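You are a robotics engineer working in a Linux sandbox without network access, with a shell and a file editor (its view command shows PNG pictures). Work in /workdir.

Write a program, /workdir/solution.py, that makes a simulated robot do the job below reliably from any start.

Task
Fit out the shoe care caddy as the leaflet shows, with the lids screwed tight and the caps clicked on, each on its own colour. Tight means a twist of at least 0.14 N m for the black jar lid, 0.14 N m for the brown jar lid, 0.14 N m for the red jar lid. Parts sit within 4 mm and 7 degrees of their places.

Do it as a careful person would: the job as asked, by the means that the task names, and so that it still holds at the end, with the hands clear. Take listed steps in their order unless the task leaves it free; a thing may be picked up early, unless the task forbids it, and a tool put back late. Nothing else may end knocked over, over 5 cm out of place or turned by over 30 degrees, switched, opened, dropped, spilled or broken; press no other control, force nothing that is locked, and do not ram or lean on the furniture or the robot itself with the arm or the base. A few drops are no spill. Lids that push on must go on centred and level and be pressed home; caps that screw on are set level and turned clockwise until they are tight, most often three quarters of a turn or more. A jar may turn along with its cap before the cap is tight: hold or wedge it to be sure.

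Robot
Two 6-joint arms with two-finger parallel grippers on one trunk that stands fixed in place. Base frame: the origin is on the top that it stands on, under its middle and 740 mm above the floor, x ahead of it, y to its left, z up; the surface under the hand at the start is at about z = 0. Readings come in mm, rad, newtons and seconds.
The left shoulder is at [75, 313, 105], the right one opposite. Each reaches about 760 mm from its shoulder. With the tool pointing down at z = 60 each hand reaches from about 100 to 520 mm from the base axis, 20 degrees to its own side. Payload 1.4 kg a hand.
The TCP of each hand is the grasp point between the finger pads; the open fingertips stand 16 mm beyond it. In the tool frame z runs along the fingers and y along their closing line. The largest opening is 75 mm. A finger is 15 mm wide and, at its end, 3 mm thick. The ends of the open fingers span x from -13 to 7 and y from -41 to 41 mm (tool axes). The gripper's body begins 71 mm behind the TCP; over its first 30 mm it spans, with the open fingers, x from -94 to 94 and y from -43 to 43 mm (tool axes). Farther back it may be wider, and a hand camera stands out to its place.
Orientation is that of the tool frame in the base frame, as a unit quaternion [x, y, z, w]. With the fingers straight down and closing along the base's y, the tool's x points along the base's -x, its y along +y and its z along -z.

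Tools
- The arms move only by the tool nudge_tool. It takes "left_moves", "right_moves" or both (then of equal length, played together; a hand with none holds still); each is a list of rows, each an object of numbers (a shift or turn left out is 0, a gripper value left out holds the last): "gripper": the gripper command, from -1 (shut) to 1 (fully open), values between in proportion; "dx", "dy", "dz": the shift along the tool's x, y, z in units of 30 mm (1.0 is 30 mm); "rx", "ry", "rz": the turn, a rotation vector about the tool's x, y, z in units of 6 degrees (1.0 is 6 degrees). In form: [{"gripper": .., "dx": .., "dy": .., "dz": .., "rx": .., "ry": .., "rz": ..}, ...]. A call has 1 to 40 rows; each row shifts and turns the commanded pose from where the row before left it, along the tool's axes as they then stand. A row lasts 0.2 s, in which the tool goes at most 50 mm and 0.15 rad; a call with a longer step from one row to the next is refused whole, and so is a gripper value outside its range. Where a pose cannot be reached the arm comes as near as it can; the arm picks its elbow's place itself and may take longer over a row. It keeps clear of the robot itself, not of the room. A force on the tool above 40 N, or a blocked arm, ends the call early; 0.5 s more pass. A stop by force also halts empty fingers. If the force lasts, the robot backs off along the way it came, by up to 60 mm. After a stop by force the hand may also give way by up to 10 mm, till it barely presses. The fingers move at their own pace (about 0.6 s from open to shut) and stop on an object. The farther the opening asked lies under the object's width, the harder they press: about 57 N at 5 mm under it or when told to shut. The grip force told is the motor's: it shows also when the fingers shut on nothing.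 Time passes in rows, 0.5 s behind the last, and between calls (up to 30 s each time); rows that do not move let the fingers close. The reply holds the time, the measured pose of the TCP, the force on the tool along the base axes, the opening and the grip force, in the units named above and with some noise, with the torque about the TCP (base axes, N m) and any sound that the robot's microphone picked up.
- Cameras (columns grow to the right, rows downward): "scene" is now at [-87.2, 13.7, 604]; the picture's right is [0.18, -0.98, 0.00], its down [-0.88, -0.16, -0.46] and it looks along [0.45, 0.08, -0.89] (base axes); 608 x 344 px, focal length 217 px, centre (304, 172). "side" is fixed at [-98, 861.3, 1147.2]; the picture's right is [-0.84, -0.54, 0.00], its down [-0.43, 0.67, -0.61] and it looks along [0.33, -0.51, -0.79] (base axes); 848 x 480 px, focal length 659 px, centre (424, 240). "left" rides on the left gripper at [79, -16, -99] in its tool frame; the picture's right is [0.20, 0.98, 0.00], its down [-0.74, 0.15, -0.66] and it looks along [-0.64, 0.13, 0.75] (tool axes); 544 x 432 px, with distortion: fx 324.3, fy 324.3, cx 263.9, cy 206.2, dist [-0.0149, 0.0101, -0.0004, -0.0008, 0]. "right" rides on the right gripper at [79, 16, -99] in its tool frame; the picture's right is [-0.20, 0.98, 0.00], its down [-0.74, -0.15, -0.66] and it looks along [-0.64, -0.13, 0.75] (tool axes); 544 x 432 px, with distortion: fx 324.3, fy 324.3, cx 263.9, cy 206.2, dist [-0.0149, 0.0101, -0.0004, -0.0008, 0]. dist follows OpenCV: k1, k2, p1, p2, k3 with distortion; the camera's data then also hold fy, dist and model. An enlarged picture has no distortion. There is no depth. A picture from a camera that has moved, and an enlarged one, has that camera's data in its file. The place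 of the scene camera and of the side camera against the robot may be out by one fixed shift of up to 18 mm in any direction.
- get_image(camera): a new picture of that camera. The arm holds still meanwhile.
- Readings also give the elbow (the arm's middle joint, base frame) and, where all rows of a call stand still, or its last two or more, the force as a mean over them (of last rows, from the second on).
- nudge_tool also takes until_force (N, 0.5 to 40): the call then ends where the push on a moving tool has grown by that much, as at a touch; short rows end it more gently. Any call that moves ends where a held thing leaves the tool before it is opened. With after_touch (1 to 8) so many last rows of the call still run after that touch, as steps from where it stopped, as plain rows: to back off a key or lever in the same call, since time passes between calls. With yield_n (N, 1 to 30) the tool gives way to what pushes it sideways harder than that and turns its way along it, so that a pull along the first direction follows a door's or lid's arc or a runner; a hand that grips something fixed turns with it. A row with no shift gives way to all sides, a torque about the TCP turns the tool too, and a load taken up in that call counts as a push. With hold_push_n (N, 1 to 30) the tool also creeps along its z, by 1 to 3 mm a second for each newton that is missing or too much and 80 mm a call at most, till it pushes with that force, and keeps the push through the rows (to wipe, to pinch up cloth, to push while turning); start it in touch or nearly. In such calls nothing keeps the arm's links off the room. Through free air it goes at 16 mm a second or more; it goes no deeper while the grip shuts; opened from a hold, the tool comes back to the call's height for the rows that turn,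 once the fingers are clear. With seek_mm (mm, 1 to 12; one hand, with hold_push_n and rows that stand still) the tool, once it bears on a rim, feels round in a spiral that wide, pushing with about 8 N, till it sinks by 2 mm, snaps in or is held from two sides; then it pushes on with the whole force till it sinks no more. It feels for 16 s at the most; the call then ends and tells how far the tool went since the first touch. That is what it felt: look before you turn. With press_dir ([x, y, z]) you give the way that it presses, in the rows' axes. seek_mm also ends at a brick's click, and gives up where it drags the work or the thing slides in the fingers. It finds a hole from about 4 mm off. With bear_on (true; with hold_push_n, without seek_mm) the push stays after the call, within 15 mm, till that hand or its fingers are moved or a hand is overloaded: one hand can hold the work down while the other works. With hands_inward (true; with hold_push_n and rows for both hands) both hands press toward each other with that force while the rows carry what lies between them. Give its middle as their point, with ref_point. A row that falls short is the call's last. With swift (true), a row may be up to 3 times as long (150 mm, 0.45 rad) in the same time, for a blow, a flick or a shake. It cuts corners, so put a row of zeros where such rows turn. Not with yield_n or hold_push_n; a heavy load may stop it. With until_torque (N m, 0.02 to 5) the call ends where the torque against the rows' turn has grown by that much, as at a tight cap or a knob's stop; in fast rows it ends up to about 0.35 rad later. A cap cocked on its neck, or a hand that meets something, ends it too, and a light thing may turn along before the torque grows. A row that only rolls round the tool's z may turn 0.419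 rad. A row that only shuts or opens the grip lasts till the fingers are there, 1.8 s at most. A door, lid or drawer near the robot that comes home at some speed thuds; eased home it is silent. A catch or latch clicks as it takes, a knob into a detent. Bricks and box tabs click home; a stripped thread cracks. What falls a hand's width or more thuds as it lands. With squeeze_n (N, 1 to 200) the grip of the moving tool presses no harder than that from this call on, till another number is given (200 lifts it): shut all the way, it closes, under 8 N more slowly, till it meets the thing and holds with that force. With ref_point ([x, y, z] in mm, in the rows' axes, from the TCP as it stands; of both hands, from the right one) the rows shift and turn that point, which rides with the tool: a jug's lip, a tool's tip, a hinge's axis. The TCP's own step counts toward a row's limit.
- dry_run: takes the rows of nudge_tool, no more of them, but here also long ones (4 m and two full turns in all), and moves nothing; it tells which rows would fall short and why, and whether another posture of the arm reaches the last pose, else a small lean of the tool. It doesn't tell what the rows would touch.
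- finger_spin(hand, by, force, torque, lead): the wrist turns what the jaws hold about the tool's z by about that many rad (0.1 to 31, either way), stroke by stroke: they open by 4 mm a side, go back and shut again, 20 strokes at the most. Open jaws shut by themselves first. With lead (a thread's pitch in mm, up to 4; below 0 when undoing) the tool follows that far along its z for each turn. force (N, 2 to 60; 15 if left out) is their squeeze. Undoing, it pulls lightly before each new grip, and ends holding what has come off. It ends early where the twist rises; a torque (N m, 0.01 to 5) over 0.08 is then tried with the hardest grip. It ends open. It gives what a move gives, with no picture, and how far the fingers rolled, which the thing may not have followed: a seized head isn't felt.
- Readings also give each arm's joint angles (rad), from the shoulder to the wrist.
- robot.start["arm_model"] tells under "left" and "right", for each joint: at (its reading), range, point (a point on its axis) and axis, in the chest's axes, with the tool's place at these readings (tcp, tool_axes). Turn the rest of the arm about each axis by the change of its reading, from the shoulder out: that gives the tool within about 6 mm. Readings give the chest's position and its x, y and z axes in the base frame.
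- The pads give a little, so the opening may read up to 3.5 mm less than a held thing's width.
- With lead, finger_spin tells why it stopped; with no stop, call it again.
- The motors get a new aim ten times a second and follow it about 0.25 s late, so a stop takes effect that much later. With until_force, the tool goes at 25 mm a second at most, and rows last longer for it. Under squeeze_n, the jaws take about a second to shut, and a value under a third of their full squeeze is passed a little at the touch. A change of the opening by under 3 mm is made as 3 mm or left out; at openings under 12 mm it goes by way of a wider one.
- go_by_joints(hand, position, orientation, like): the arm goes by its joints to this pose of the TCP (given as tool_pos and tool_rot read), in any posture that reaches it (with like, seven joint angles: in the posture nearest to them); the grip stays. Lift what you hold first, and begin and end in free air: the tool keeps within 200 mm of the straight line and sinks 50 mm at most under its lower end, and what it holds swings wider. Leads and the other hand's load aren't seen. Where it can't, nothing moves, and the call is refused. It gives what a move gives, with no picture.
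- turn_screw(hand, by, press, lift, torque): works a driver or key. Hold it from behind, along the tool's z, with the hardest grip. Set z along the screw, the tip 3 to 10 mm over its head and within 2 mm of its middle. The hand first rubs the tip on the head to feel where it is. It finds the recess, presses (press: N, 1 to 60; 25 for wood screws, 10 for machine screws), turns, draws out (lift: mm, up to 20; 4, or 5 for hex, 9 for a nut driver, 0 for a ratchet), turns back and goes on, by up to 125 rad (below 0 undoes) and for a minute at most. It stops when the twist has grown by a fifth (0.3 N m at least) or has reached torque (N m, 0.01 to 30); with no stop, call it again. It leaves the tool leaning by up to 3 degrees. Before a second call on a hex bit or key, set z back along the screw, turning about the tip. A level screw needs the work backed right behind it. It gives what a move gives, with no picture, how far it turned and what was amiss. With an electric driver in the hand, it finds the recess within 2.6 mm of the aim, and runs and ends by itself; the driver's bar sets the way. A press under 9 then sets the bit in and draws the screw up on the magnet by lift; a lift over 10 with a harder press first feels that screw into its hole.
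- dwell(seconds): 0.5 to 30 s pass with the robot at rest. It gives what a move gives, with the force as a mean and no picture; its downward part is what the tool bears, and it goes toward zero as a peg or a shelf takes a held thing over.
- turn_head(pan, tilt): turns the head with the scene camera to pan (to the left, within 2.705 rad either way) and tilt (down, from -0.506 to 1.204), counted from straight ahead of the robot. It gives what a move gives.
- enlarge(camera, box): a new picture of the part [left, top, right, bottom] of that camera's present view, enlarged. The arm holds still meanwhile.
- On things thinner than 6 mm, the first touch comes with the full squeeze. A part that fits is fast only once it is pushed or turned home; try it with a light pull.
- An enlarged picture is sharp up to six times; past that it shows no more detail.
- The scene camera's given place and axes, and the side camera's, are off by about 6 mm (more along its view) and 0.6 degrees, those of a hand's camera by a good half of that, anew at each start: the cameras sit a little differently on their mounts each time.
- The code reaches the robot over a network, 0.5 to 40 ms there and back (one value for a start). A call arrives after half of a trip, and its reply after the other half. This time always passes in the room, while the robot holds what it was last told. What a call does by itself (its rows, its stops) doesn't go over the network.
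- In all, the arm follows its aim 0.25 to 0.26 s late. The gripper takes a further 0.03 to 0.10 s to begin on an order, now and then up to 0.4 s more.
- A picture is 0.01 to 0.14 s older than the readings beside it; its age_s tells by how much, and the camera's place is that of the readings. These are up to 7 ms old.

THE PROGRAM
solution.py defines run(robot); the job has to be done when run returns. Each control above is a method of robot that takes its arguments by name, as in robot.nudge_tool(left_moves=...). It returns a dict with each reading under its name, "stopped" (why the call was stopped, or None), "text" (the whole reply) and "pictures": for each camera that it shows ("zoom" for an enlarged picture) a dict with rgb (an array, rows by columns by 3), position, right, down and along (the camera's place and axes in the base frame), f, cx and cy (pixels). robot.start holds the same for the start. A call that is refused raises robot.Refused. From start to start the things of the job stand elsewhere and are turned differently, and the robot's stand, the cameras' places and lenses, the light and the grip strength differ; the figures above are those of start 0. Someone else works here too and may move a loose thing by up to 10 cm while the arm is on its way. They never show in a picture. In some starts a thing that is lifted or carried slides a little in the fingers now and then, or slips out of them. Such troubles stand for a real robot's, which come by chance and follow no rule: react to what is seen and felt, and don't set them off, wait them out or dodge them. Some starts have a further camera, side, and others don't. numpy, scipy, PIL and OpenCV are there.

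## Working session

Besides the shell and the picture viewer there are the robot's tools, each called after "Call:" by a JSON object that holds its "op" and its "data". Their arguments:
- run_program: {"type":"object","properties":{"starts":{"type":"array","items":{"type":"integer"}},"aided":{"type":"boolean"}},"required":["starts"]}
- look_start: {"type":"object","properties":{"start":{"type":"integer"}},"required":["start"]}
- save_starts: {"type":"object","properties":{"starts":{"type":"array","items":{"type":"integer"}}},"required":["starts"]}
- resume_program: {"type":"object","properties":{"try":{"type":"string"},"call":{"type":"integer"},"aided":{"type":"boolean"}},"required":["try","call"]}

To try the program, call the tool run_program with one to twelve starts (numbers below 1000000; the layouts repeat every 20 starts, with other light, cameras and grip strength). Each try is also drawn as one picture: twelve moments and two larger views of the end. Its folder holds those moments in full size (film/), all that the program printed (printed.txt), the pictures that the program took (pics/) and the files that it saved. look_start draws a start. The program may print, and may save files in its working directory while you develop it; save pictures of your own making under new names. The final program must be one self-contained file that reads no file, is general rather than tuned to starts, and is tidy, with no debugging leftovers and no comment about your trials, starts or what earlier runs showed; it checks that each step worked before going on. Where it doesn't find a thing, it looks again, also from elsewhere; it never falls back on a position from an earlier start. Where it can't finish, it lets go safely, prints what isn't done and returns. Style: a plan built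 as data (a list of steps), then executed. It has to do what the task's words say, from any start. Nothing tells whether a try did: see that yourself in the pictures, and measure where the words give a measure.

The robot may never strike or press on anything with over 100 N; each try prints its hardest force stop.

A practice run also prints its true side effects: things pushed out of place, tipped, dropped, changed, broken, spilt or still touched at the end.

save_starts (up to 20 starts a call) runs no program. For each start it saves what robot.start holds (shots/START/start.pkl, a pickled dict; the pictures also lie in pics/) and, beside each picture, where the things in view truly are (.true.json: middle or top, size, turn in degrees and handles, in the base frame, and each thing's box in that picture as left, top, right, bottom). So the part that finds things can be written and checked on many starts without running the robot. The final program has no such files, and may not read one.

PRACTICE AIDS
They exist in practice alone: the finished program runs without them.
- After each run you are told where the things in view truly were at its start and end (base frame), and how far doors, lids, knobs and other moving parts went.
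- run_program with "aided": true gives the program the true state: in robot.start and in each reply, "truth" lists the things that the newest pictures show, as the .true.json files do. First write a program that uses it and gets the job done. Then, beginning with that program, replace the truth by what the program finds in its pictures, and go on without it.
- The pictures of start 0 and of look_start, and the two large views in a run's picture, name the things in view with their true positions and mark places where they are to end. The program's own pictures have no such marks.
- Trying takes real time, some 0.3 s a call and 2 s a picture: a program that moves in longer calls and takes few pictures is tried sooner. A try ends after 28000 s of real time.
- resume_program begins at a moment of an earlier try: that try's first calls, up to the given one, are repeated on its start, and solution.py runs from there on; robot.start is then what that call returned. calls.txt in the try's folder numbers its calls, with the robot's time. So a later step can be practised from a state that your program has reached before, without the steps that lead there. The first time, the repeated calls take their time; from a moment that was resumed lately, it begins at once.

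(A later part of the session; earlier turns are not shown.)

View /workdir/pics/m.png

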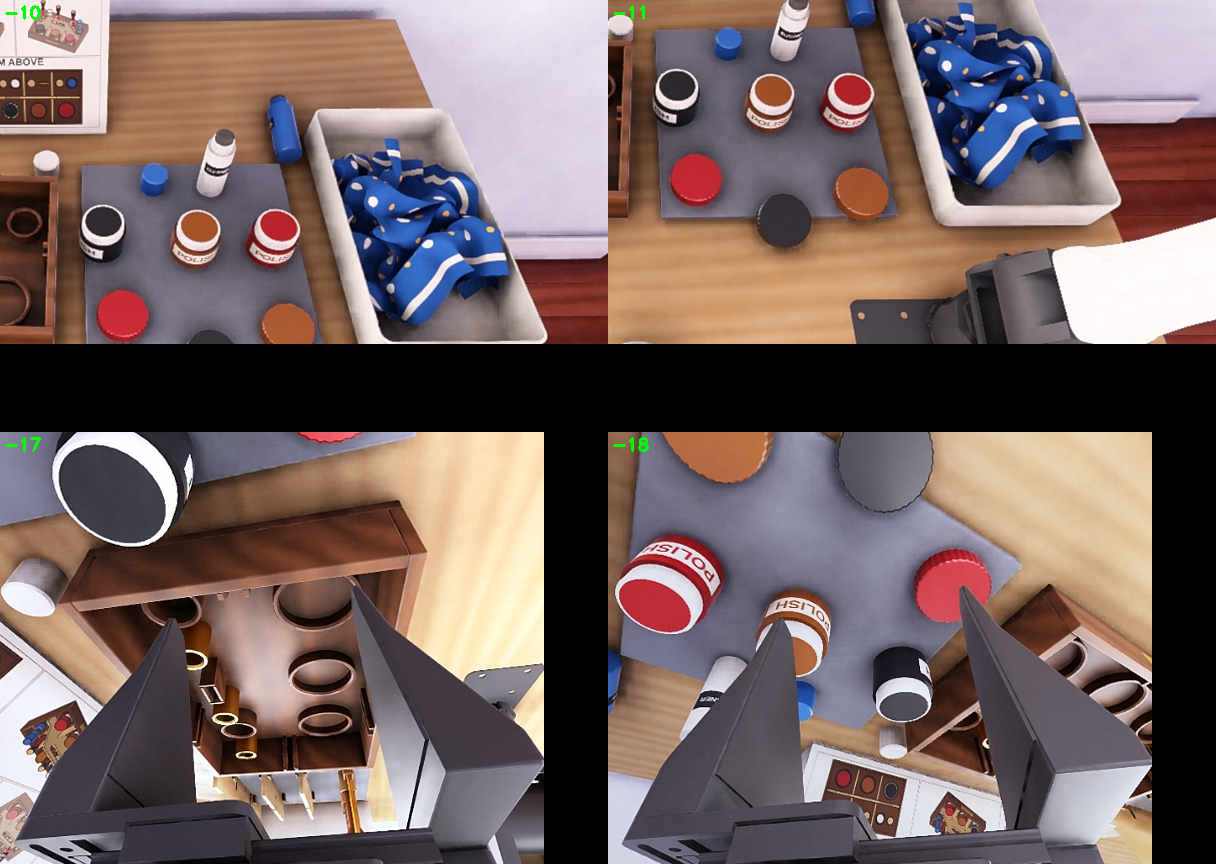

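```bash
cd /workdir && wc -l dev/*.py | tail -40 && cat dev/survey.py
```

```text
   136 dev/kin.py
    40 dev/mock.py
    49 dev/mock2.py
   138 dev/models.py
    18 dev/mont.py
     7 dev/offl.py
    43 dev/p1.py
    18 dev/p2.py
    19 dev/p3.py
   104 dev/parts.py
   251 dev/planning.py
    16 dev/q1.py
    14 dev/q2.py
    18 dev/q3.py
    14 dev/q4.py
     7 dev/q5.py
    37 dev/refit.py
   164 dev/rig.py
    23 dev/s1.py
    18 dev/s2.py
    16 dev/s3.py
    21 dev/s4.py
    10 dev/s5.py
    14 dev/s6.py
    27 dev/s7.py
    20 dev/s9.py
   153 dev/solid.py
    12 dev/spring.py
    22 dev/spring2.py
   315 dev/survey.py
    17 dev/t1.py
    21 dev/t2.py
    16 dev/t3.py
    11 dev/t4.py
    10 dev/t5.py
   381 dev/vision.py
    30 dev/vv.py
    14 dev/vz.py
   138 dev/x.py
  4214 total
from rig import *
from itertools import product

# ------------------------------------------------------------------ survey

def in_axes(frame, spread):
    """A covariance given in the room's axes, in those of a frame."""
    turn = np.kron(np.eye(2), frame[:3, :3].T)
    return turn @ spread @ turn.T


def on_table(thing, frame):
    """The nearest pose flat on the table, and how unsure that is."""
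    flat = pose([*frame[:2, 3], 0], rot("z", np.arctan2(frame[1, 0], frame[0, 0])))
    return flat, spread_of([10, 10, 0.2], [0.03, 0.03, 4])


def headings(angles):
    return [rot("z", deg(angle)) for angle in angles]


# The things that stand about: name, shape, the middle and the radius of the part
# of the table to search first, and the headings to try.
FURNISHINGS = [
    ("rack", rack_shape(), (420, 400), 200, headings(range(-110, -69, 5))),
    ("caddy", caddy_shape(), (310, 60), 220, headings(range(0, 180, 10))),
    ("mat", mat_shape(), (330, -230), 200, headings(range(-16, 17, 8))),
    ("low tub", tub_shape(152.4, 82.7, 51.4, 40, (25, 75, 160)), (340, -480), 140, headings(range(-16, 17, 8))),
    ("high tub", tub_shape(145, 115, 103, 95, (185, 115, 135)), (330, 670), 140, headings(range(-12, 13, 6))),
    ("leaflet", leaflet_shape(), (470, 80), 140, headings(range(-6, 7, 6))),
]
TIPPINGS = np.array([expm(deg(angle) * turn[0]) for angle in range(0, 21, 2) for turn in headings(range(0, 360, 15))])
NEEDED = ("caddy", "rack")
TILES = [(x, y) for y in (-280, 50, 380) for x in (390, 215)]  # views from the head that cover the table
SMALL_TILES = [(x, y) for y in range(-380, 500, 210) for x in (400, 220)]  # and from the hands


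class Survey(Rig):
    """Finds the things on the table, and finds out how the cameras and arms sit."""

    def poised(self, arm, swing, radius, height):
        place = np.array([60, 300 * SIDE[arm.hand], height]) + radius * rot("z", swing)[:, 0]
        return inverse(arm.hand, pose(place, tool_axes(swing, deg(25))))

    def parking(self, arm):
        return self.poised(arm, SIDE[arm.hand] * deg(95), 400, 240)

    def travel(self, arm, goal, grip=None):
        """Take the hand and its load to these joint angles, round what is in the way."""
        load = arm.load and (arm.load, arm.load.local)
        planner = Planner(arm.load, self.bodies(arm, arm.load))
        stations = planner.way(arm, arm.q, goal, max(arm.opening, grip or 0), load)
        if stations is None:
            raise Trouble(f"there is no free way for the {arm.hand} arm")
        self.follow(arm, stations[1:] or [goal], grip)

    def park(self, arm):
        if np.abs(arm.q - self.parking(arm)).max() > 0.2:
            self.travel(arm, self.parking(arm))

    def go_alone(self, arm, goal, grip=None):
        """As travel, with the other arm out of the way."""
        for other in self.arms:
            if other is not arm:
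                self.park(other)
        self.travel(arm, goal, grip)

    def wake(self):
        """Raise the arms out of the head's view, and see how each camera sits over its fingers."""
        for arm in self.arms:
            self.sight(self.view_of(arm.camera, self.robot.start["pictures"][arm.hand]), arm)
            rungs = Planner(None, []).ladder(arm, arm.q, arm.opening, None)[0]
            self.follow(arm, [*rungs[1:9], self.poised(arm, arm.q[0], 330, 240), self.parking(arm)])
        self.call("turn_head", pan=0.0, tilt=1.0)
        picture = self.robot.get_image(camera="scene")["pictures"]["scene"]
        self.head.put(View(picture).told, spread_of(11, 0.6))
        self.wide = self.view_of(self.head, picture)

    def doubt(self, thing):
        """How a thing may have moved without anybody having taken it away."""
        if isinstance(thing.parent, Arm):
            pads = adjoint(inv(thing.local) @ pose(PAD))
            return pads @ spread_of([3, 0.3, 3], [1.5, 6, 1.5]) @ pads.T
        if thing.parent is self.things["rack"]:
            return thing.spread([1, 1, 0.1], 1.5)
        if thing.parent is not None:
            return thing.spread([1, 1, 0.3], 0.5) if thing.done else thing.spread([2, 2, 1], 3)
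        keep = np.diag([1, 1, 1, 1, 1, 0.01 if isinstance(thing, Part) and thing.kind.round else 1])
        return keep @ in_axes(thing.frame, spread_of([6, 6, 0.1], [0.1, 0.1, 4])) @ keep

    def confirm(self, view, thing):
        """Fit a thing where it should be or near there, and take in what is seen."""
        fit = self.fit(view, thing)
        if isinstance(thing, Thing) and fit.count >= 15 and not (fit.good and fit.share > 0.7):
            wider = self.fit(view, thing, self.doubt(thing))
            if wider.good and (not fit.good or wider.share > fit.share + 0.08 and wider.hits > 1.15 * fit.hits):
                thing.loosen(self.doubt(thing))
                fit = wider
        if fit.good:
            self.accept(view, thing, fit)
        return fit

    def look(self, arm, *things):
        view = self.hand_view(arm)
        return [self.confirm(view, thing) for thing in things]

    def judge(self, view, thing, frame, settle):
        """Try a thing near a pose: how well it fits the view (0 to 1), and where.
        settle gives the nearest pose in which it can rest, and how unsure that is."""
        score, thing.known = 0.0, True
        for _ in range(2):
            thing.put(*settle(thing, frame))
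            fit = self.fit(view, thing, within=3 + thing.shape.radius / 12)
            score, frame = fit.share * colour_fit(view, thing.shape, fit.frame, self.bodies(thing)), fit.frame
            if fit.count < 15 or score < 0.15:
                break
        thing.known = False
        return score * min(fit.count / (15 + 0.1 * len(thing.shape.points)), 1), frame

    def adopt(self, view, thing, frame, settle):
        """Take a thing as found; where it stands on the table tells nothing about the camera."""
        thing.put(*settle(thing, frame))
        thing.known = True
        fit = self.fit(view, thing, within=3 + thing.shape.radius / 12)
        thing.loosen(in_axes(thing.frame, spread_of([100, 100, 0], 0)))
        self.accept(view, thing, fit)

    def from_head(self, points):
        """Views of these points from the head, each with its point and the radius that it covers."""
        for point in points:
            yield self.head_view([*point[:2], 20], 650), point, 260

    def from_hands(self, points):
        """The same from the nearer of the free hands."""
        for point in points:
            arm = max((arm for arm in self.arms if not arm.load), key=lambda arm: SIDE[arm.hand] * point[1])
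            q = self.overlook(arm, np.array([*point[:2], 20.0]), -35 * SIDE[arm.hand], 0)
            if q is not None:
                self.go_alone(arm, q)
                yield self.hand_view(arm), point, 150

    def spot_furnishing(self, thing, view, middle, radius, axes):
        """Search a view for a large thing around a point; True if it is there."""
        thing.known, view.frame = False, view.camera.frame
        frames = scan(view, thing.shape, [pose([*middle, 0], turn) for turn in axes], self.bodies(), radius, 8, 3)
        if frames and view is self.wide:
            view = self.head_view(frames[0][:3, 3] if thing.name == "leaflet" else apply(frames[0], thing.shape.middle), 500)
        if thing.name == "caddy":
            frames += [frame @ pose(rotation=rot("z", np.pi)) for frame in frames]
        trials = [self.judge(view, thing, frame, on_table) for frame in frames]
        log('furnishing', thing.name, [(round(s, 2), f[:2, 3].round()) for s, f in trials])  # dev
        score, frame = max(trials, key=lambda trial: trial[0], default=(0, None))
        if score > (0.25 if thing.name in NEEDED else 0.15):
            self.adopt(view, thing, frame, on_table)
        return thing.known

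    def find_furnishing(self, thing, middle, radius, axes):
        """Search for a large thing near a point; if the job needs it, also everywhere and from the hands."""
        every = headings(range(0, 360, 10))
        if not (self.spot_furnishing(thing, self.wide, middle, radius, axes) or thing.name not in NEEDED
                or self.spot_furnishing(thing, self.wide_view(), (330, 0), 600, every)
                or any(self.spot_furnishing(thing, *sight, every) for sight in self.from_hands([middle, *TILES]))):
            raise Trouble(f"the {thing.name} is not to be seen")

    def grounds(self):
        return [self.things[name] for name in (*NEEDED, "mat") if self.things[name].known]

    def ground_near(self, point):
        return min(self.grounds(), key=lambda ground: np.linalg.norm(apply(ground.frame, ground.shape.middle)[:2] - point[:2]))

    def terrain(self, points):
        """The height of the top under each point, and how far that is from changing."""
        level, margin = np.zeros(len(points)), np.full(len(points), FAR)
        for ground in self.grounds():
            local = apply(inv(ground.frame), points)
            beyond = np.maximum(ground.shape.low - local, local - ground.shape.high)[:, :2].max(1)
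            level[beyond < 0], margin = MAT_TOP, np.minimum(margin, np.abs(beyond))
        return level, margin

    def rests(self, part, frame):
        """The poses near this one in which a loose part can rest: flat, or tipped over a mat's edge."""
        axes = min((a for attitude, _ in part.attitudes() for a in attitude), key=lambda a: -a[2] @ frame[2, :3])
        if part.kind.round and abs(axes[2, 2]) < 0.5:
            flat = rot("z", np.arctan2(frame[0, 2], -frame[1, 2])) @ rot("x", np.pi / 2)
        else:
            sine = np.cross(frame[:3, :3] @ axes[2], UP)
            flat = expm(unit(sine) * np.arcsin(np.linalg.norm(sine))) @ frame[:3, :3]
        middle = apply(frame, part.shape.middle) * [1, 1, 0]
        points = (np.vstack([part.shape.points, part.skin]) - part.shape.middle) @ flat.T
        heights = (self.terrain(middle + points)[0] - TIPPINGS[:, 2] @ points.T).max(1)
        found = []
        for off_centre in ((0, 0), (5, 0), (-5, 0), (0, 5), (0, -5)):
            k = np.argmin(heights + TIPPINGS[:, 2, :2] @ off_centre + 6 * np.arccos(TIPPINGS[:, 2, 2]) * (part.kind is not LID))
            rest = pose(middle + heights[k] * UP, TIPPINGS[k] @ flat) @ pose(-part.shape.middle)
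            found += [rest] if all(part.tilt_between(rest, other) > deg(6) for other in found) else []
        return found

    def settled(self, part, frame):
        """The nearest pose in which a part can rest, and how unsure that is."""
        rest = min(self.rests(part, frame), key=lambda rest: part.tilt_between(rest, frame))
        level = self.terrain(apply(rest, part.skin))[0]
        flat = np.ptp(level) == 0 or np.abs(rest[2, :3]).max() > 0.9999
        room = spread_of([5, 5, 0.3], [0.1, 0.1, 8]) if flat else spread_of([5, 5, 1], [2.5, 2.5, 8])
        keep = np.diag([1, 1, 1, 1, 1, 0.01 if part.kind.round else 1])
        return rest, keep @ in_axes(rest, room) @ keep + spread_of(0.01, 0.001)

    def spot(self, view, part, middle, radius):
        """Search a view for a loose part around a point; True if it is there."""
        part.known, view.frame = False, view.camera.frame
        guesses, rivals = [], self.bodies()
        for attitude, chance in part.attitudes():
            frames = [part.resting(np.array(middle[:2]), axes, MAT_TOP / 2) for axes in attitude]
            free = [frame for frame in scan(view, part.shape, frames, rivals, radius, 4, 20)
                    if view.inside(view.project(apply(frame, part.skin))).all()
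                    and clearances(part.balls(frame), rivals).min() > -7]
            for rest in [rest for frame in free[:3] for rest in self.rests(part, frame)]:
                score, frame = self.judge(view, part, rest, self.settled)
                log('   spot', part.name, f'{score:.2f}', frame[:3, 3], frame[2, :3])  # dev
                guesses.append((score * chance, frame))
            if any(score > (0.8 if part.kind in (BOTTLE, CAP) else 0.5) for score, _ in guesses):
                break
        guesses.sort(key=lambda guess: -guess[0])
        if guesses and guesses[0][0] > 0.36:
            self.adopt(view, part, guesses[0][1], self.settled)
            part.guesses = []
            for score, frame in guesses:
                guess = inv(part.frame) @ frame
                if score > 0.6 * guesses[0][0] and all(part.differs(guess, other) for _, other in part.guesses):
                    part.guesses.append((score, guess))
        return part.known

    def second_opinion(self, view, part):
        """Choose among the guesses at a part's pose by another view; False if that shows none of them."""
        if self.fit(view, part).count < 40:
            return True
        trials = [(score, *self.judge(view, part, frame, self.settled))
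                  for score, frame in [(score, part.frame @ guess) for score, guess in part.guesses]]
        log('   opinion', part.name, [(round(a, 2), round(b, 2), f[2, :3]) for a, b, f in trials])  # dev
        _, score, frame = max(trials, key=lambda trial: trial[0] + trial[1])
        if score > 0.25:
            self.adopt(view, part, frame, self.settled)
            part.guesses = [(score, np.eye(4))]
        return part.known

    def find_parts(self, parts, *vantages):
        """Search one view after the other till the parts are found."""
        for part in parts:
            part.known = False
        for view, point, radius in (sight for sights in vantages for sight in sights if parts):
            parts = [part for part in parts if not self.spot(view, part, point, radius)]
            if not parts:
                break

    def overlook(self, arm, point, turn, tilt):
        """Joint angles at which the hand's camera looks at a point from well above, best past the fingers."""
        away, options = point[:2] - [60, 300 * SIDE[arm.hand]], []
        for swerve, extra, aside, distance in product((0, -0.5), range(-30, 41, 10), (12, 2, -8), range(290, 480, 45)):
            axes = tool_axes(np.arctan2(away[1], away[0]) + deg(turn) * (1 + swerve), deg(tilt + extra))
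            camera = pose(rotation=axes) @ arm.camera.local @ pose(rotation=rot("x", deg(aside)))
            q = arm.joints_for(pose(point - distance * camera[:3, 2] - camera[:3, 3], axes))
            options.append((awkwardness(arm, q) - swerve + abs(extra) / 20 - aside / 12 + distance / 200, q))
        bodies = [*self.bodies(arm), (STAND, np.eye(4))]
        return next((q for cost, q in sorted(options, key=lambda entry: entry[0])
                     if cost < np.inf and clearances(arm_skin(arm, q, 75), bodies).min() > 45), None)

    def calibrate(self, arm):
        """Look at known things from a few postures, which shows how the arm's readings are off."""
        own = self.things["rack" if arm.hand == "left" else "mat"]
        caddy = self.things["caddy"]
        for thing, turn, tilt in ((own, 0, 0), (caddy, 30, -10), (caddy, -30, 10)):
            q = self.overlook(arm, apply(thing.frame, thing.shape.middle), turn, tilt) if thing.known else None
            if q is not None:
                self.go_alone(arm, q)
                view = self.hand_view(arm)
                self.sight(view, arm)
                for other in sorted(self.grounds(), key=lambda other: other is not thing):
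                    self.sight(view, other)
                log('arm', arm.hand, np.degrees(arm.errors[:9]), arm.errors[9:12])  # dev

    def inspect(self, parts):
        """Take a second look at loose parts from the hands, and search for those that aren't there."""
        seen = [part for part in parts if part.known]
        while seen:
            group = [part for part in seen if gap(part.frame, seen[0].frame)[0] < 150]
            for view, point, _ in self.from_hands([np.mean([part.frame[:2, 3] for part in group], 0)]):
                self.confirm(view, self.ground_near(point))
                for part in group:
                    if not self.second_opinion(view, part):
                        log('doubted', part.name, part.frame[:3, 3], part.frame[2, :3])  # dev
                        self.spot(view, part, part.frame[:2, 3], 60)
            seen = [part for part in seen if part not in group]
        self.find_parts([part for part in parts if not part.known], self.from_hands(SMALL_TILES), self.from_head(TILES))

    def parts(self):
        return [self.things[step.name] for step in PLAN]

    def loose(self):
        """The parts that lie about, the large ones first."""
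        return sorted((part for part in self.parts() if part.parent is None), key=lambda part: -np.prod(part.shape.high))

    def survey(self):
        for name, shape, *_ in FURNISHINGS:
            self.things[name] = Thing(self.belief, name, shape)
        for step in PLAN:
            part = self.things[step.name] = Part(self.belief, step)
            if step.racked:
                part.put(pose([*step.racked, MAT_TOP]), part.spread([0.6, 0.4, 0.2], 0.5), self.things["rack"])
                part.known = True
        self.wake()
        for name, _, *where in FURNISHINGS:
            self.find_furnishing(self.things[name], *where)
        self.find_parts(self.loose(), self.from_head(TILES))
        for arm in self.arms:
            self.calibrate(arm)
        self.inspect(self.loose())
```

```bash
cd /workdir && cat dev/handling.py
```

```text
from survey import *

# ---------------------------------------------------------------- handling

WIDE, NARROW = 6.0, 3.5  # the gap between each open finger and a part that it takes, or lets go
STIFF_LINE = np.array([-0.21, 0.0, -0.98])  # from the TCP through the wrist, in the tool's axes
SNAP = 1.6  # how far a cap goes down as it clicks
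TIGHT = 0.14  # N m
THREAD, RUN = deg(450), 3.7  # how far a lid turns on its thread, and how far it goes down


class Handler(Survey):
    """Takes parts and brings them to where they go, under the eyes of the cameras."""

    # ---- planning

    def spots(self, part):
        """Free places on the table where a part can be stood for a new grasp, the handiest first."""
        places = np.array([(x, y, 20.0) for x in range(150, 500, 25) for y in range(-400, 250, 25)])
        room = np.full(len(places), 70.0)
        for shape, frame in [*self.bodies(part, self.things["mat"], *self.arms), (STAND, np.eye(4))]:
            for z in (4, 20, 45):
                room = np.minimum(room, shape.distance(apply(inv(frame), places * [1, 1, 0] + z * UP)))
        reach = np.array([np.hypot(places[:, 0] - 60, places[:, 1] - 300 * side) for side in SIDE.values()])
        costs = np.abs(reach - 340).max(0) - 3 * room
        found, (level, margin) = [], self.terrain(places)
        for k in np.argsort(costs):
            if room[k] > part.kind.width / 2 + (30 if level[k] else 18) and margin[k] > part.kind.width / 2 + 3:
                rest = pose([*places[k, :2], level[k]])
                found += [rest] if all(gap(rest, other)[0] > 70 for other in found) else []
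        return found[:7]

    def next_leg(self, part, room=2.0):
        """The carry to make now: to the part's seat, or to a spot from where that is easier."""
        planner, base = Planner(part, self.bodies(part, *self.arms), room), self.things[part.step.base]
        rise, lying = planner.rise(), part.frame[2, 2] < 0.7

        def start(arm, hold):
            return planner.stance(arm, hold, part.frame, rise, WIDE)

        def goal(arm, hold):
            return planner.stance(arm, hold, base.frame @ part.seat, part.kind.depth + 14, NARROW)

        best = planner.leg(self.arms, start, goal, lying)
        bound = np.inf if best is None else best.cost - 10
        if bound > 6 and part.kind.stands:
            for rest in self.spots(part):
                def spot(arm, hold, rest=rest):
                    return planner.stance(arm, hold, rest, 15, WIDE)

                second = planner.leg(self.arms, spot, goal, False, bound)
                first = second and planner.leg(self.arms, start, spot, lying, bound - second.cost)
                if first:
                    best, bound, base = first, first.cost + second.cost - 2, None
        if best is None and room > 0:
            return self.next_leg(part, -1.0)
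        if best is None:
            raise Trouble(f"the {part.name} can't be reached")
        grasp = inv(part.frame) @ best.source.tool
        best.base, best.seat = base, (np.eye(4) if base is None else inv(base.frame)) @ best.target.tool @ inv(grasp)
        log('leg', part.name, best.arm.hand, 'to', base and base.name, 'cost %.1f' % best.cost, 'hold', inv(best.hold)[:3, 3], inv(best.hold)[:3, 2])  # dev
        return best

    def leg_in_hand(self, part, aside):
        """The carry for a part that is held: to its seat or, with aside, only to a place of rest."""
        arm, rack = part.parent, self.things["rack"]
        sites = [] if aside else [(self.things[part.step.base], part.seat, part.kind.depth + 14)]
        if part.step.racked:
            sites.append((rack, pose([*part.step.racked, MAT_TOP]), part.kind.depth + 14))
        else:
            sites += [(None, rest, 15) for rest in self.spots(part)]
        for room in (2.0, -1.0):
            for base, seat, rise in sites:
                ground = np.eye(4) if base is None else base.frame
                planner = Planner(part, self.bodies(part, *self.arms), room)
                stance = planner.stance(arm, part.local, ground @ seat, rise, NARROW)
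                if stance:
                    return Leg(arm, part.local, None, stance, stance.cost, base, inv(ground) @ stance.rest)
        raise Trouble(f"there is no place to put the {part.name}")

    # ---- taking and bringing

    def reach(self, part, leg):
        """Put the open fingers round a part."""
        arm, source = leg.arm, leg.source
        grasp, back = inv(part.frame) @ source.tool, inv(source.tool) @ source.back
        ground = part.parent or self.ground_near(part.frame[:2, 3])
        things = [thing for thing in (ground.parent, ground, part) if thing]
        near = [other for other in self.loose() if other.known and 0 < gap(other.frame, part.frame)[0] < 130]
        self.go_alone(arm, arm.joints_for(source.back), min(part.kind.width + 2 * WIDE, 75))
        for thing, fit in zip(things + near, self.look(arm, *things, *near)):
            if not fit.good and (thing is part or thing in near and fit.count > 80 and fit.share < 0.3):
                raise Trouble(f"the {thing.name} is not where it was")
        if gap(arm.frame, part.frame @ grasp @ back)[0] > 2.5:
            self.glide(arm, part.frame @ grasp @ back)
        self.glide(arm, part.frame @ grasp, pace=8)
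        fit = self.look(arm, *things)[-1]
        if fit.count > 30 and fit.share < 0.4:
            raise Trouble(f"the {part.name} is not between the fingers")
        if gap(arm.frame, part.frame @ grasp)[0] > 1.5:
            self.glide(arm, part.frame @ grasp)

    def take(self, part, leg):
        arm, source = leg.arm, leg.source
        self.reach(part, leg)
        self.grip(arm, 0, squeeze_n=part.kind.squeeze)
        if not part.fills(arm.opening):
            raise Trouble(f"the fingers missed the {part.name}")
        self.clasp(arm, part)
        self.glide(arm, shifted(arm.frame, source.lifted[:3, 3] - source.tool[:3, 3]), pace=6)
        self.look(arm, part)

    def clasp(self, arm, part):
        """The fingers have shut on a part, which centres it between them."""
        local = inv(arm.frame) @ part.frame
        axis = 2 if part.kind.round else 1
        wanted = unit(local[:3, axis] * ([1, 0, 1] if part.kind.round else [0, 1, 0]))
        local = pose(PAD) @ pose(rotation=expm(np.cross(local[:3, axis], wanted))) @ pose(-PAD) @ local
        local[1, 3] = 0
        pads = adjoint(inv(local) @ pose(PAD))
        part.put(local, pads @ spread_of([1, 0.3, 1], [0.8, 1.5, 0.8]) @ pads.T + spread_of(0.01, 0.001), arm)
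        arm.load = part

    def seat_of(self, leg):
        return leg.seat if leg.base is None else leg.base.frame @ leg.seat

    def over(self, leg, height, turn=0.0):
        """The tool's pose that holds the part this far over its seat, and turned so far clockwise."""
        hold = leg.arm.load.local if leg.arm.load else leg.hold
        return self.seat_of(leg) @ pose(height * UP, rot("z", -turn)) @ inv(hold)

    def height(self, leg):
        return leg.arm.load.frame[2, 3] - self.seat_of(leg)[2, 3]

    def approach(self, leg):
        """Joint angles that lead down to just over the seat."""
        arm, part = leg.arm, leg.arm.load
        q = inverse(arm.hand, self.aim(arm, self.over(leg, part.kind.depth + 10)))
        return Planner(part, self.bodies(arm, part)).ladder(arm, q, arm.opening, (part, part.local))[0][3::-1]

    def bring(self, part, leg):
        """Carry the part to its seat, and have a look from well above."""
        self.travel(leg.arm, self.approach(leg)[0])
        part.loosen(self.doubt(part) / 30)
        fit = self.look(leg.arm, *self.surroundings(leg))[0]
        if leg.base and fit.count > 100 and not fit.good:
            raise Trouble(f"the {self.surroundings(leg)[0].name} is not where it was")
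        self.follow(leg.arm, self.approach(leg)[-3:], pace=15)

    def surroundings(self, leg):
        if isinstance(leg.base, Part):
            return [self.things["caddy"], leg.arm.load, leg.base]
        return [leg.base or self.ground_near(leg.seat[:2, 3]), leg.arm.load]

    def line_up(self, part, leg):
        """Set the part right over its seat, as the hand's camera and the head see it."""
        things = self.surroundings(leg)
        fits = self.look(leg.arm, *things)
        view = self.head_view(part.frame[:3, 3], 1000 if part.kind.round else 800)
        if not ([self.confirm(view, thing) for thing in things][0].good or fits[0].good):
            raise Trouble(f"the {things[0].name} is not where it was")
        log('rel', twist_of(self.seat_of(leg), part.frame) * [1, 1, 1, 57, 57, 57], 'sd', np.sqrt(np.diag(self.belief.relative(leg.base or self.head, part)[2]))[:3])  # dev
        self.glide(leg.arm, self.over(leg, part.kind.depth + 3), pace=4)

    def lower(self, leg, height, pace=2.5, **options):
        self.glide(leg.arm, self.over(leg, height), pace, touch=True, **options)
        log('lower', round(height, 1), twist_of(self.seat_of(leg), leg.arm.load.frame) * [1, 1, 1, 57, 57, 57])  # dev
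        return self.height(leg)

    def sink(self, leg):
        """Lower the part bit by bit; False if it comes to bear before it is home."""
        top = min(self.height(leg), leg.arm.load.kind.depth) - 7
        return all(self.lower(leg, height) < max(height + 5, 2.5) for height in np.linspace(top, -3, int(top / 10) + 2))

    def feel(self, part, leg):
        """Feel round for the opening from its rim; True if the part has dropped in."""
        arm, before = leg.arm, self.height(leg)
        self.nudge(arm, [arm.aimed] * 2, hold_push_n=8, seek_mm=6, press_dir=(-arm.frame[2, :3]).tolist())
        if self.height(leg) > before - 3:
            return False
        local = inv(leg.base.frame) @ part.frame
        self.belief.absorb(leg.base, part, pose([*leg.seat[:2, 3], local[2, 3]], local[:3, :3]),
                           np.diag([2.0, 2.0, 0, 0, 0, 0]), with_prior=False)
        return True

    def insert(self, part, leg):
        for attempt in range(4):
            self.line_up(part, leg)
            if self.sink(leg) or (part.kind.round or attempt) and self.feel(part, leg) and self.sink(leg):
                self.lower(leg, 0)
                return
            self.glide(leg.arm, self.over(leg, part.kind.depth + 8), pace=4)
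        raise Trouble(f"the {part.name} doesn't go in")

    def set_down(self, leg):
        """Lower the part till it stands on the table."""
        self.lower(leg, 4, pace=6)
        for height in (0, -3, -6):
            self.lower(leg, height)
            if leg.arm.force[2] > 3:
                break
        self.lower(leg, self.height(leg) + 0.5)

    def push_at(self, leg, turn, force):
        """The force on the tool as it bears on its seat.  The soft wrist would rather push
        along the fingers; a little of that is left, but too little to shove the caddy."""
        line = self.over(leg, 0, turn)[:3, :3] @ STIFF_LINE
        slant = line[:2] / line[2]
        return force * np.r_[slant * min(1, 0.15 / (np.linalg.norm(slant) + 1e-6)), 1]

    def bear(self, leg, *strain, pace=20):
        """Go over to another turn, push and correction of the push."""
        def place(share):
            turn, force, correction = (a + share * (b - a) for a, b in zip(leg.strain, strain))
            q = inverse(arm.hand, self.aim(arm, self.over(leg, 0, turn)))
            push = self.push_at(leg, turn, force) + correction
            return forward(arm.hand, strained(arm.hand, q, self.seat_of(leg)[:3, 3], push))

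        arm = leg.arm
        stopped = self.nudge(arm, eased(place, pace), touch=True)["stopped"]
        leg.strain = strain
        if stopped:
            raise Trouble(f"the {arm.hand} hand was stopped as it pushed: {stopped}")

    def press(self, leg, force):
        """Bear on the seat till the readings show about this force."""
        turn, _, correction = leg.strain
        self.bear(leg, turn, min(force, 24), correction)
        for _ in range(5):
            missing = self.push_at(leg, turn, force) - leg.arm.force
            if np.linalg.norm(missing) < 3:
                break
            step = 0.8 * missing * min(1, 10 / np.linalg.norm(missing))
            self.bear(leg, turn, force, leg.strain[2] + step - self.push_at(leg, turn, force - leg.strain[1]))

    def click(self, cap, leg, snaps):
        """Push a cap on, harder and harder, till it is heard to snap."""
        for force in range(14, 48, 5):
            if self.snaps > snaps or np.linalg.norm(leg.arm.force) > 32:
                break
            self.bear(leg, 0.0, force, 0.0)
        self.bear(leg, 0.0, 0.0, 0.0)
        if self.snaps == snaps:
            raise Trouble(f"the {cap.name} doesn't click")
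        leg.seat[2, 3] -= SNAP

    def release(self, part, leg):
        arm, arm.load = leg.arm, None
        self.grip(arm, max(part.kind.width + 2 * NARROW, 13))
        part.put(leg.seat, part.spread([0.5, 0.5, 0.3], 0.5), leg.base)
        self.things["caddy"].loosen(spread_of([2, 2, 0], [0, 0, 1]))
        self.glide(arm, arm.frame @ inv(leg.target.tool) @ leg.target.back, pace=8)
        self.verify(part, arm, leg.seat)

    def verify(self, part, arm, seat):
        """See from the hand and from the head that a part sits where it was put."""
        ground, fits = self.ground_near(part.frame[:2, 3]), []
        for view in (self.hand_view(arm), self.head_view(part.frame[:3, 3], 900)):
            self.confirm(view, ground)
            fits.append(self.confirm(view, part))
        shift, turn = gap(seat, part.local)
        log('seated', part.name, twist_of(seat, part.local) * [1, 1, 1, 57, 57, 57], [(round(f.share, 2), f.count) for f in fits], truth_of(part.step.colour or part.name.split()[-1]))  # dev
        if max(fit.share for fit in fits) < 0.33 and sum(fit.count for fit in fits) > 60:
            part.ride(None, part.spread(1, 1))
            raise Trouble(f"the {part.name} is not where it was put")
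        if part.parent and (shift > 4 or turn > deg(7)):
            part.ride(None, part.spread(1, 1))
            raise Trouble(f"the {part.name} sits askew")

    # ---- screwing

    def turning_leg(self, lid, room=2.0):
        """The grasp to turn a lid by."""
        planner, legs = Planner(lid, self.bodies(lid, *self.arms), room), []
        for tilt in range(-20, 51, 5):
            hold = inv(pose([0, 0, 10.5 if room > 1 else 12.5], tool_axes(0, deg(tilt))) @ pose(-PAD))
            for arm in self.arms:
                stance = planner.turning_stance(arm, hold, lid.parent.frame @ lid.seat, 5, NARROW)
                if stance:
                    legs.append(Leg(arm, hold, stance, stance, stance.cost + ((tilt - 15) / 22) ** 2, lid.parent,
                                    inv(lid.parent.frame) @ stance.rest))
        if not legs and room > -1:
            return self.turning_leg(lid, room - 1.5)
        if not legs:
            raise Trouble(f"there is no room to turn the {lid.name}")
        return min(legs, key=lambda leg: leg.cost)

    def stroke(self, leg, force):
        """Grip the lid, turn it under a push, let go and turn back; gives the twist reached."""
        arm, sweep = leg.arm, leg.target.sweep
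        self.grip(arm, 0, squeeze_n=200)
        if not leg.arm.opening > LID.width - 4:
            raise Trouble("the fingers missed the lid")
        self.press(leg, force)
        self.bear(leg, sweep, *leg.strain[1:], pace=25)
        twist = arm.moment[2] + np.cross(arm.frame[:3, 3] - self.seat_of(leg)[:3, 3], arm.force)[2] / 1000
        self.bear(leg, sweep, 0.0, 0.0)
        self.grip(arm, LID.width + 2 * NARROW)
        self.bear(leg, 0.0, 0.0, 0.0, pace=40)
        return twist

    def screw(self, lid):
        """Run the lid down under a light push.  Then tighten it under a hard one, which keeps the jar from turning."""
        leg, caddy = self.turning_leg(lid), self.things["caddy"]
        log('turning', leg.arm.hand, 'cost %.1f' % leg.cost, 'sweep %.0f' % np.degrees(leg.target.sweep), inv(leg.hold)[:3, 2])  # dev
        self.reach(lid, leg)
        turned, proofs = 0.0, 0
        while proofs < 2 or turned < THREAD + deg(70):
            if turned > 2 * THREAD:
                raise Trouble(f"the {lid.name} doesn't get tight")
            turned += leg.target.sweep
            twist = self.stroke(leg, np.interp(turned - THREAD, deg([-130, -50, 100, 250]), [10, 28, 30, 33]))
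            proofs += turned > THREAD and twist > 1.1 * TIGHT
            leg.seat[2, 3] = lid.seat[2, 3] - RUN * min(turned / THREAD, 1)
            lid.put(leg.seat.copy(), lid.spread([0.5, 0.5, 0.8], 0.5), leg.base)
            caddy.loosen(spread_of([1, 1, 0], [0, 0, 0.3]))
            self.look(leg.arm, caddy, lid)
            log('stroke %.0f' % np.degrees(turned), 'twist %.2f' % twist, 'F', leg.strain, lid.local[:3, 3], truth_of(lid.step.colour))  # dev
        self.glide(leg.arm, leg.arm.frame @ inv(leg.target.tool) @ leg.target.back, pace=8)
        lid.put(shifted(leg.seat, RUN / 2 * UP), lid.spread([0.4, 0.4, 2.5], 1), leg.base)
        self.verify(lid, leg.arm, leg.seat)
```

```bash
cd /workdir && cat dev/job.py && cat dev/parts.py
```

```text
from handling import *

# --------------------------------------------------------------------- job

ATTEMPTS = 7  # for each step of the plan


class Job(Handler):
    """Works through the plan, and starts a step afresh when something has gone wrong."""

    def carry(self, part, aside=False):
        """Move a part to its seat, or to a place on the way there."""
        if isinstance(part.parent, Arm):
            leg = self.leg = self.leg_in_hand(part, aside)
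        else:
            leg = self.leg = self.next_leg(part)
            self.take(part, leg)
        self.bring(part, leg)
        snaps = self.snaps
        if leg.base is None:
            self.set_down(leg)
        else:
            self.insert(part, leg)
        if part.step.action == "click" and leg.base:
            self.click(part, leg, snaps)
        self.release(part, leg)

    def withdraw(self, arm):
        """Take a hand out of where it was at work, with what it holds."""
        if not arm.load and 3 < arm.opening < 70 and arm.squeezing:
            self.grip(arm, arm.opening + 2 * NARROW)
        self.glide(arm, arm.frame)
        if arm.load:
            self.follow(arm, Planner(arm.load, []).ladder(arm, arm.q, arm.opening, (arm.load, arm.load.local))[0][1:5], pace=10)
        self.park(arm)

    def review(self, part, closely):
        """See whether things are where they should be, and search for those that aren't."""
        self.wide_view()
        for name in (*NEEDED, "mat"):
            thing = self.things[name]
            if not (thing.known and self.confirm(self.head_view(apply(thing.frame, thing.shape.middle), 600), thing).good):
                log('lost', name)  # dev
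                turns = [thing.frame[:3, :3] @ turn for turn in headings(range(-30, 31, 10))]
                self.find_furnishing(thing, thing.frame[:2, 3], 140, turns)
                log('found', name, thing.frame[:3, 3], truth_of(name))  # dev
        held = isinstance(part.parent, Arm)
        for other in dict.fromkeys(self.loose() + [part] * (not held)):
            if not (other.known and self.confirm(self.head_view(other.frame[:3, 3], 800), other).good):
                log('missing', other.name, truth_of(other.step.colour or other.name.split()[-1]))  # dev
                last = other.frame[:2, 3]
                self.find_parts([other], self.from_head([last, *TILES]), self.from_hands([last, *SMALL_TILES]))
                log('found', other.name, other.known, other.frame[:3, 3], other.frame[2, :3])  # dev
        if closely and part.parent is None:
            self.inspect([part])

    def install(self, part):
        """Do one step of the plan."""
        base = self.things[part.step.base]
        for attempt in range(ATTEMPTS):
            try:
                if attempt or not part.known:
                    for arm in self.arms:
                        self.withdraw(arm)
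                    self.review(part, closely=attempt > 1)
                if not part.known:
                    raise Trouble(f"the {part.name} is not to be seen")
                if isinstance(part.parent, Arm) and attempt % 2 == 0:
                    self.carry(part, aside=True)
                for _ in range(3):
                    if part.parent is not base:
                        self.carry(part)
                if part.parent is not base:
                    raise Trouble(f"the {part.name} doesn't get to its seat")
                if part.step.action == "screw":
                    self.screw(part)
                part.done = True
                checkpoint(self, 'done ' + part.name)  # dev
                return
            except (Trouble, self.robot.Refused) as trouble:
                print(f"{part.name}: {trouble}")
                log('TROUBLE', part.name, trouble); checkpoint(self, 'trouble')  # dev
        raise Trouble(f"the {part.name} could not be fitted")

    def let_go(self, arm):
        """Put down what the hand holds: in a free place or, failing that, on what is under it."""
        try:
            self.carry(arm.load, aside=True)
        except (Trouble, self.robot.Refused):
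            if arm.load:
                self.glide(arm, shifted(arm.frame, -arm.load.balls(arm.load.frame)[:, 2].min() * UP), 5, until_force=8)
                part, arm.load = arm.load, None
                self.grip(arm, part.kind.width + 2 * WIDE)
                part.ride(None, part.spread(1, 1))

    def finish(self):
        """Leave the hands empty and clear of the work."""
        for arm in self.arms:
            try:
                if arm.load:
                    self.let_go(arm)
                self.withdraw(arm)
            except (Trouble, self.robot.Refused) as trouble:
                print(trouble)


def run(robot):
    robot = Counted(robot)  # dev
    job = Job(robot)
    try:
        job.survey()
        checkpoint(job, 'survey')  # dev
        for step in PLAN:
            job.install(job.things[step.name])
    except (Trouble, robot.Refused) as trouble:
        print(trouble)
        log('GAVE UP', trouble)  # dev
    job.finish()
    undone = [part.name for part in job.parts() if not part.done]
    print("Not done: " + ", ".join(undone) if undone else "The caddy is fitted out.")
from belief import *

# ------------------------------------------------------------------- parts

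PAD = np.array([-2.0, 0.0, 8.0])  # the middle of the finger pads, in the tool's frame


@dataclass(frozen=True)
class Kind:
    build: object  # makes the shape
    width: float  # between the fingers
    spots: tuple  # (x, z) where the pads may take it, the best first
    depth: float  # how far it goes into or onto its seat
    squeeze: float = 200.0
    round: bool = True
    stands: bool = True  # on the bare table


DIVIDER = Kind(divider_shape, 6.0, ((28, 29), (45, 29), (-15, 29), (-45, 29)), 42.0, round=False, stands=False)
PANEL = Kind(panel_shape, 6.0, ((0, 104), (62, 84), (-62, 84), (85, 58), (-85, 58)), 42.0, round=False, stands=False)
HORN = Kind(horn_shape, 4.0, ((0, 90),), 28.3, round=False, stands=False)
JAR = Kind(jar_shape, 50.0, ((0, 27),), 9.6)
LID = Kind(lid_shape, 52.0, ((0, 10.5), (0, 12.5), (0, 15)), 8.0)
BOTTLE = Kind(bottle_shape, 30.0, ((0, 60), (0, 45)), 17.6)
CAP = Kind(cap_shape, 29.8, ((0, 14), (0, 17)), 18.0)
DAUBER = Kind(dauber_shape, 25.0, ((0, 96),), 29.6, stands=False)


@dataclass(frozen=True)
class Step:
    """One line of the leaflet: a part, what it goes on, and where on that."""
    name: str
    kind: Kind
    colour: str
    base: str
    seat: tuple  # x, y, z and turn (degrees) in the base's frame
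    action: str = "insert"
    racked: tuple = None  # x and y of its holder on the rack


PLAN = [
    Step("first divider", DIVIDER, None, "caddy", (-47.5, 0, FLOOR, 90), racked=(0, -55)),
    Step("second divider", DIVIDER, None, "caddy", (47.5, 0, FLOOR, 90), racked=(0, -110)),
    Step("handle panel", PANEL, None, "caddy", (0, 0, FLOOR, 0), racked=(0, 0)),
    Step("black jar", JAR, "black", "caddy", (-95, -45, FLOOR, 0)),
    Step("brown jar", JAR, "brown", "caddy", (0, -45, FLOOR, 0)),
    Step("red jar", JAR, "red", "caddy", (95, -45, FLOOR, 0)),
    Step("black lid", LID, "black", "black jar", (0, 0, 38, 0), "screw"),
    Step("brown lid", LID, "brown", "brown jar", (0, 0, 38, 0), "screw"),
    Step("red lid", LID, "red", "red jar", (0, 0, 38, 0), "screw"),
    Step("white bottle", BOTTLE, "white", "caddy", (-76, 49, FLOOR, 0)),
    Step("blue bottle", BOTTLE, "blue", "caddy", (114, 49, FLOOR, 0)),
    Step("white cap", CAP, "white", "white bottle", (0, 0, 76, 0), "click"),
    Step("blue cap", CAP, "blue", "blue bottle", (0, 0, 76, 0), "click"),
    Step("black dauber", DAUBER, "black", "caddy", (-117, 49, FLOOR, 0), racked=(-35, -177)),
    Step("brown dauber", DAUBER, "brown", "caddy", (-22, 49, FLOOR, 0), racked=(35, -177)),
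    Step("red dauber", DAUBER, "red", "caddy", (73, 49, FLOOR, 0), racked=(-105, -177)),
    Step("shoe horn", HORN, None, "caddy", (20, 49, FLOOR, 0), racked=(100, -177)),
]


class Part(Thing):
    finest = 2.2

    def __init__(self, belief, step):
        kind = step.kind
        super().__init__(belief, step.name, kind.build(PAINT[step.colour]) if step.colour else kind.build())
        self.step, self.kind = step, kind
        self.guesses = [(0.0, np.eye(4))]  # poses from its own that a view left open, with their scores
        self.seat = pose(step.seat[:3], rot("z", deg(step.seat[3])))
        sides = np.vstack([self.shape.edges(np.array(eye))[0] for eye in ((FAR, 0, 0), (0, FAR, 0))])
        self.skin = sides[np.unique((sides // 7).astype(int), axis=0, return_index=True)[1]]

    def spread(self, shift, turn):
        """As spread_of; a round part's turn about its own axis is of no interest."""
        return spread_of(shift, np.broadcast_to(turn, 3) * [1, 1, 0.01 if self.kind.round else 1])

    def fills(self, opening):
        """Whether shut fingers that stand this far apart can be holding the part."""
        return 0.85 * self.kind.width - 1.5 < opening < self.kind.width + 3

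    def tilt_between(self, a, b):
        """The angle between two of its poses, but for a round part's turn about its own axis."""
        return np.arccos(np.clip(a[:3, 2] @ b[:3, 2], -1, 1)) if self.kind.round else gap(a, b)[1]

    def differs(self, a, b):
        return gap(a, b)[0] > 10 or self.tilt_between(a, b) > deg(6)

    def resting(self, xy, axes, level):
        """The pose with these axes whose middle is over xy and that touches the level."""
        lowest = (np.vstack(self.shape.corners) @ axes[2]).min()
        return pose([*(xy - (axes @ self.shape.middle)[:2]), level - lowest], axes)

    def attitudes(self):
        """The ways it can stand or lie on a flat top, and how likely each is."""
        turns = [rot("z", a) for a in np.arange(0, 2 * np.pi, deg(15))]
        lying = [turn @ rot("x", np.pi / 2) for turn in turns]
        if not self.kind.round:
            return [(lying, 1.0), (turns[:12], 0.9)]
        return [([np.eye(3)], 1.0), (lying, 0.65 if self.kind is LID else 0.95), ([rot("x", np.pi)], 0.7)]

    def balls(self, frame):
        """Its skin in this pose, as balls of no size."""
        return np.c_[apply(frame, self.skin), np.zeros(len(self.skin))]
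```

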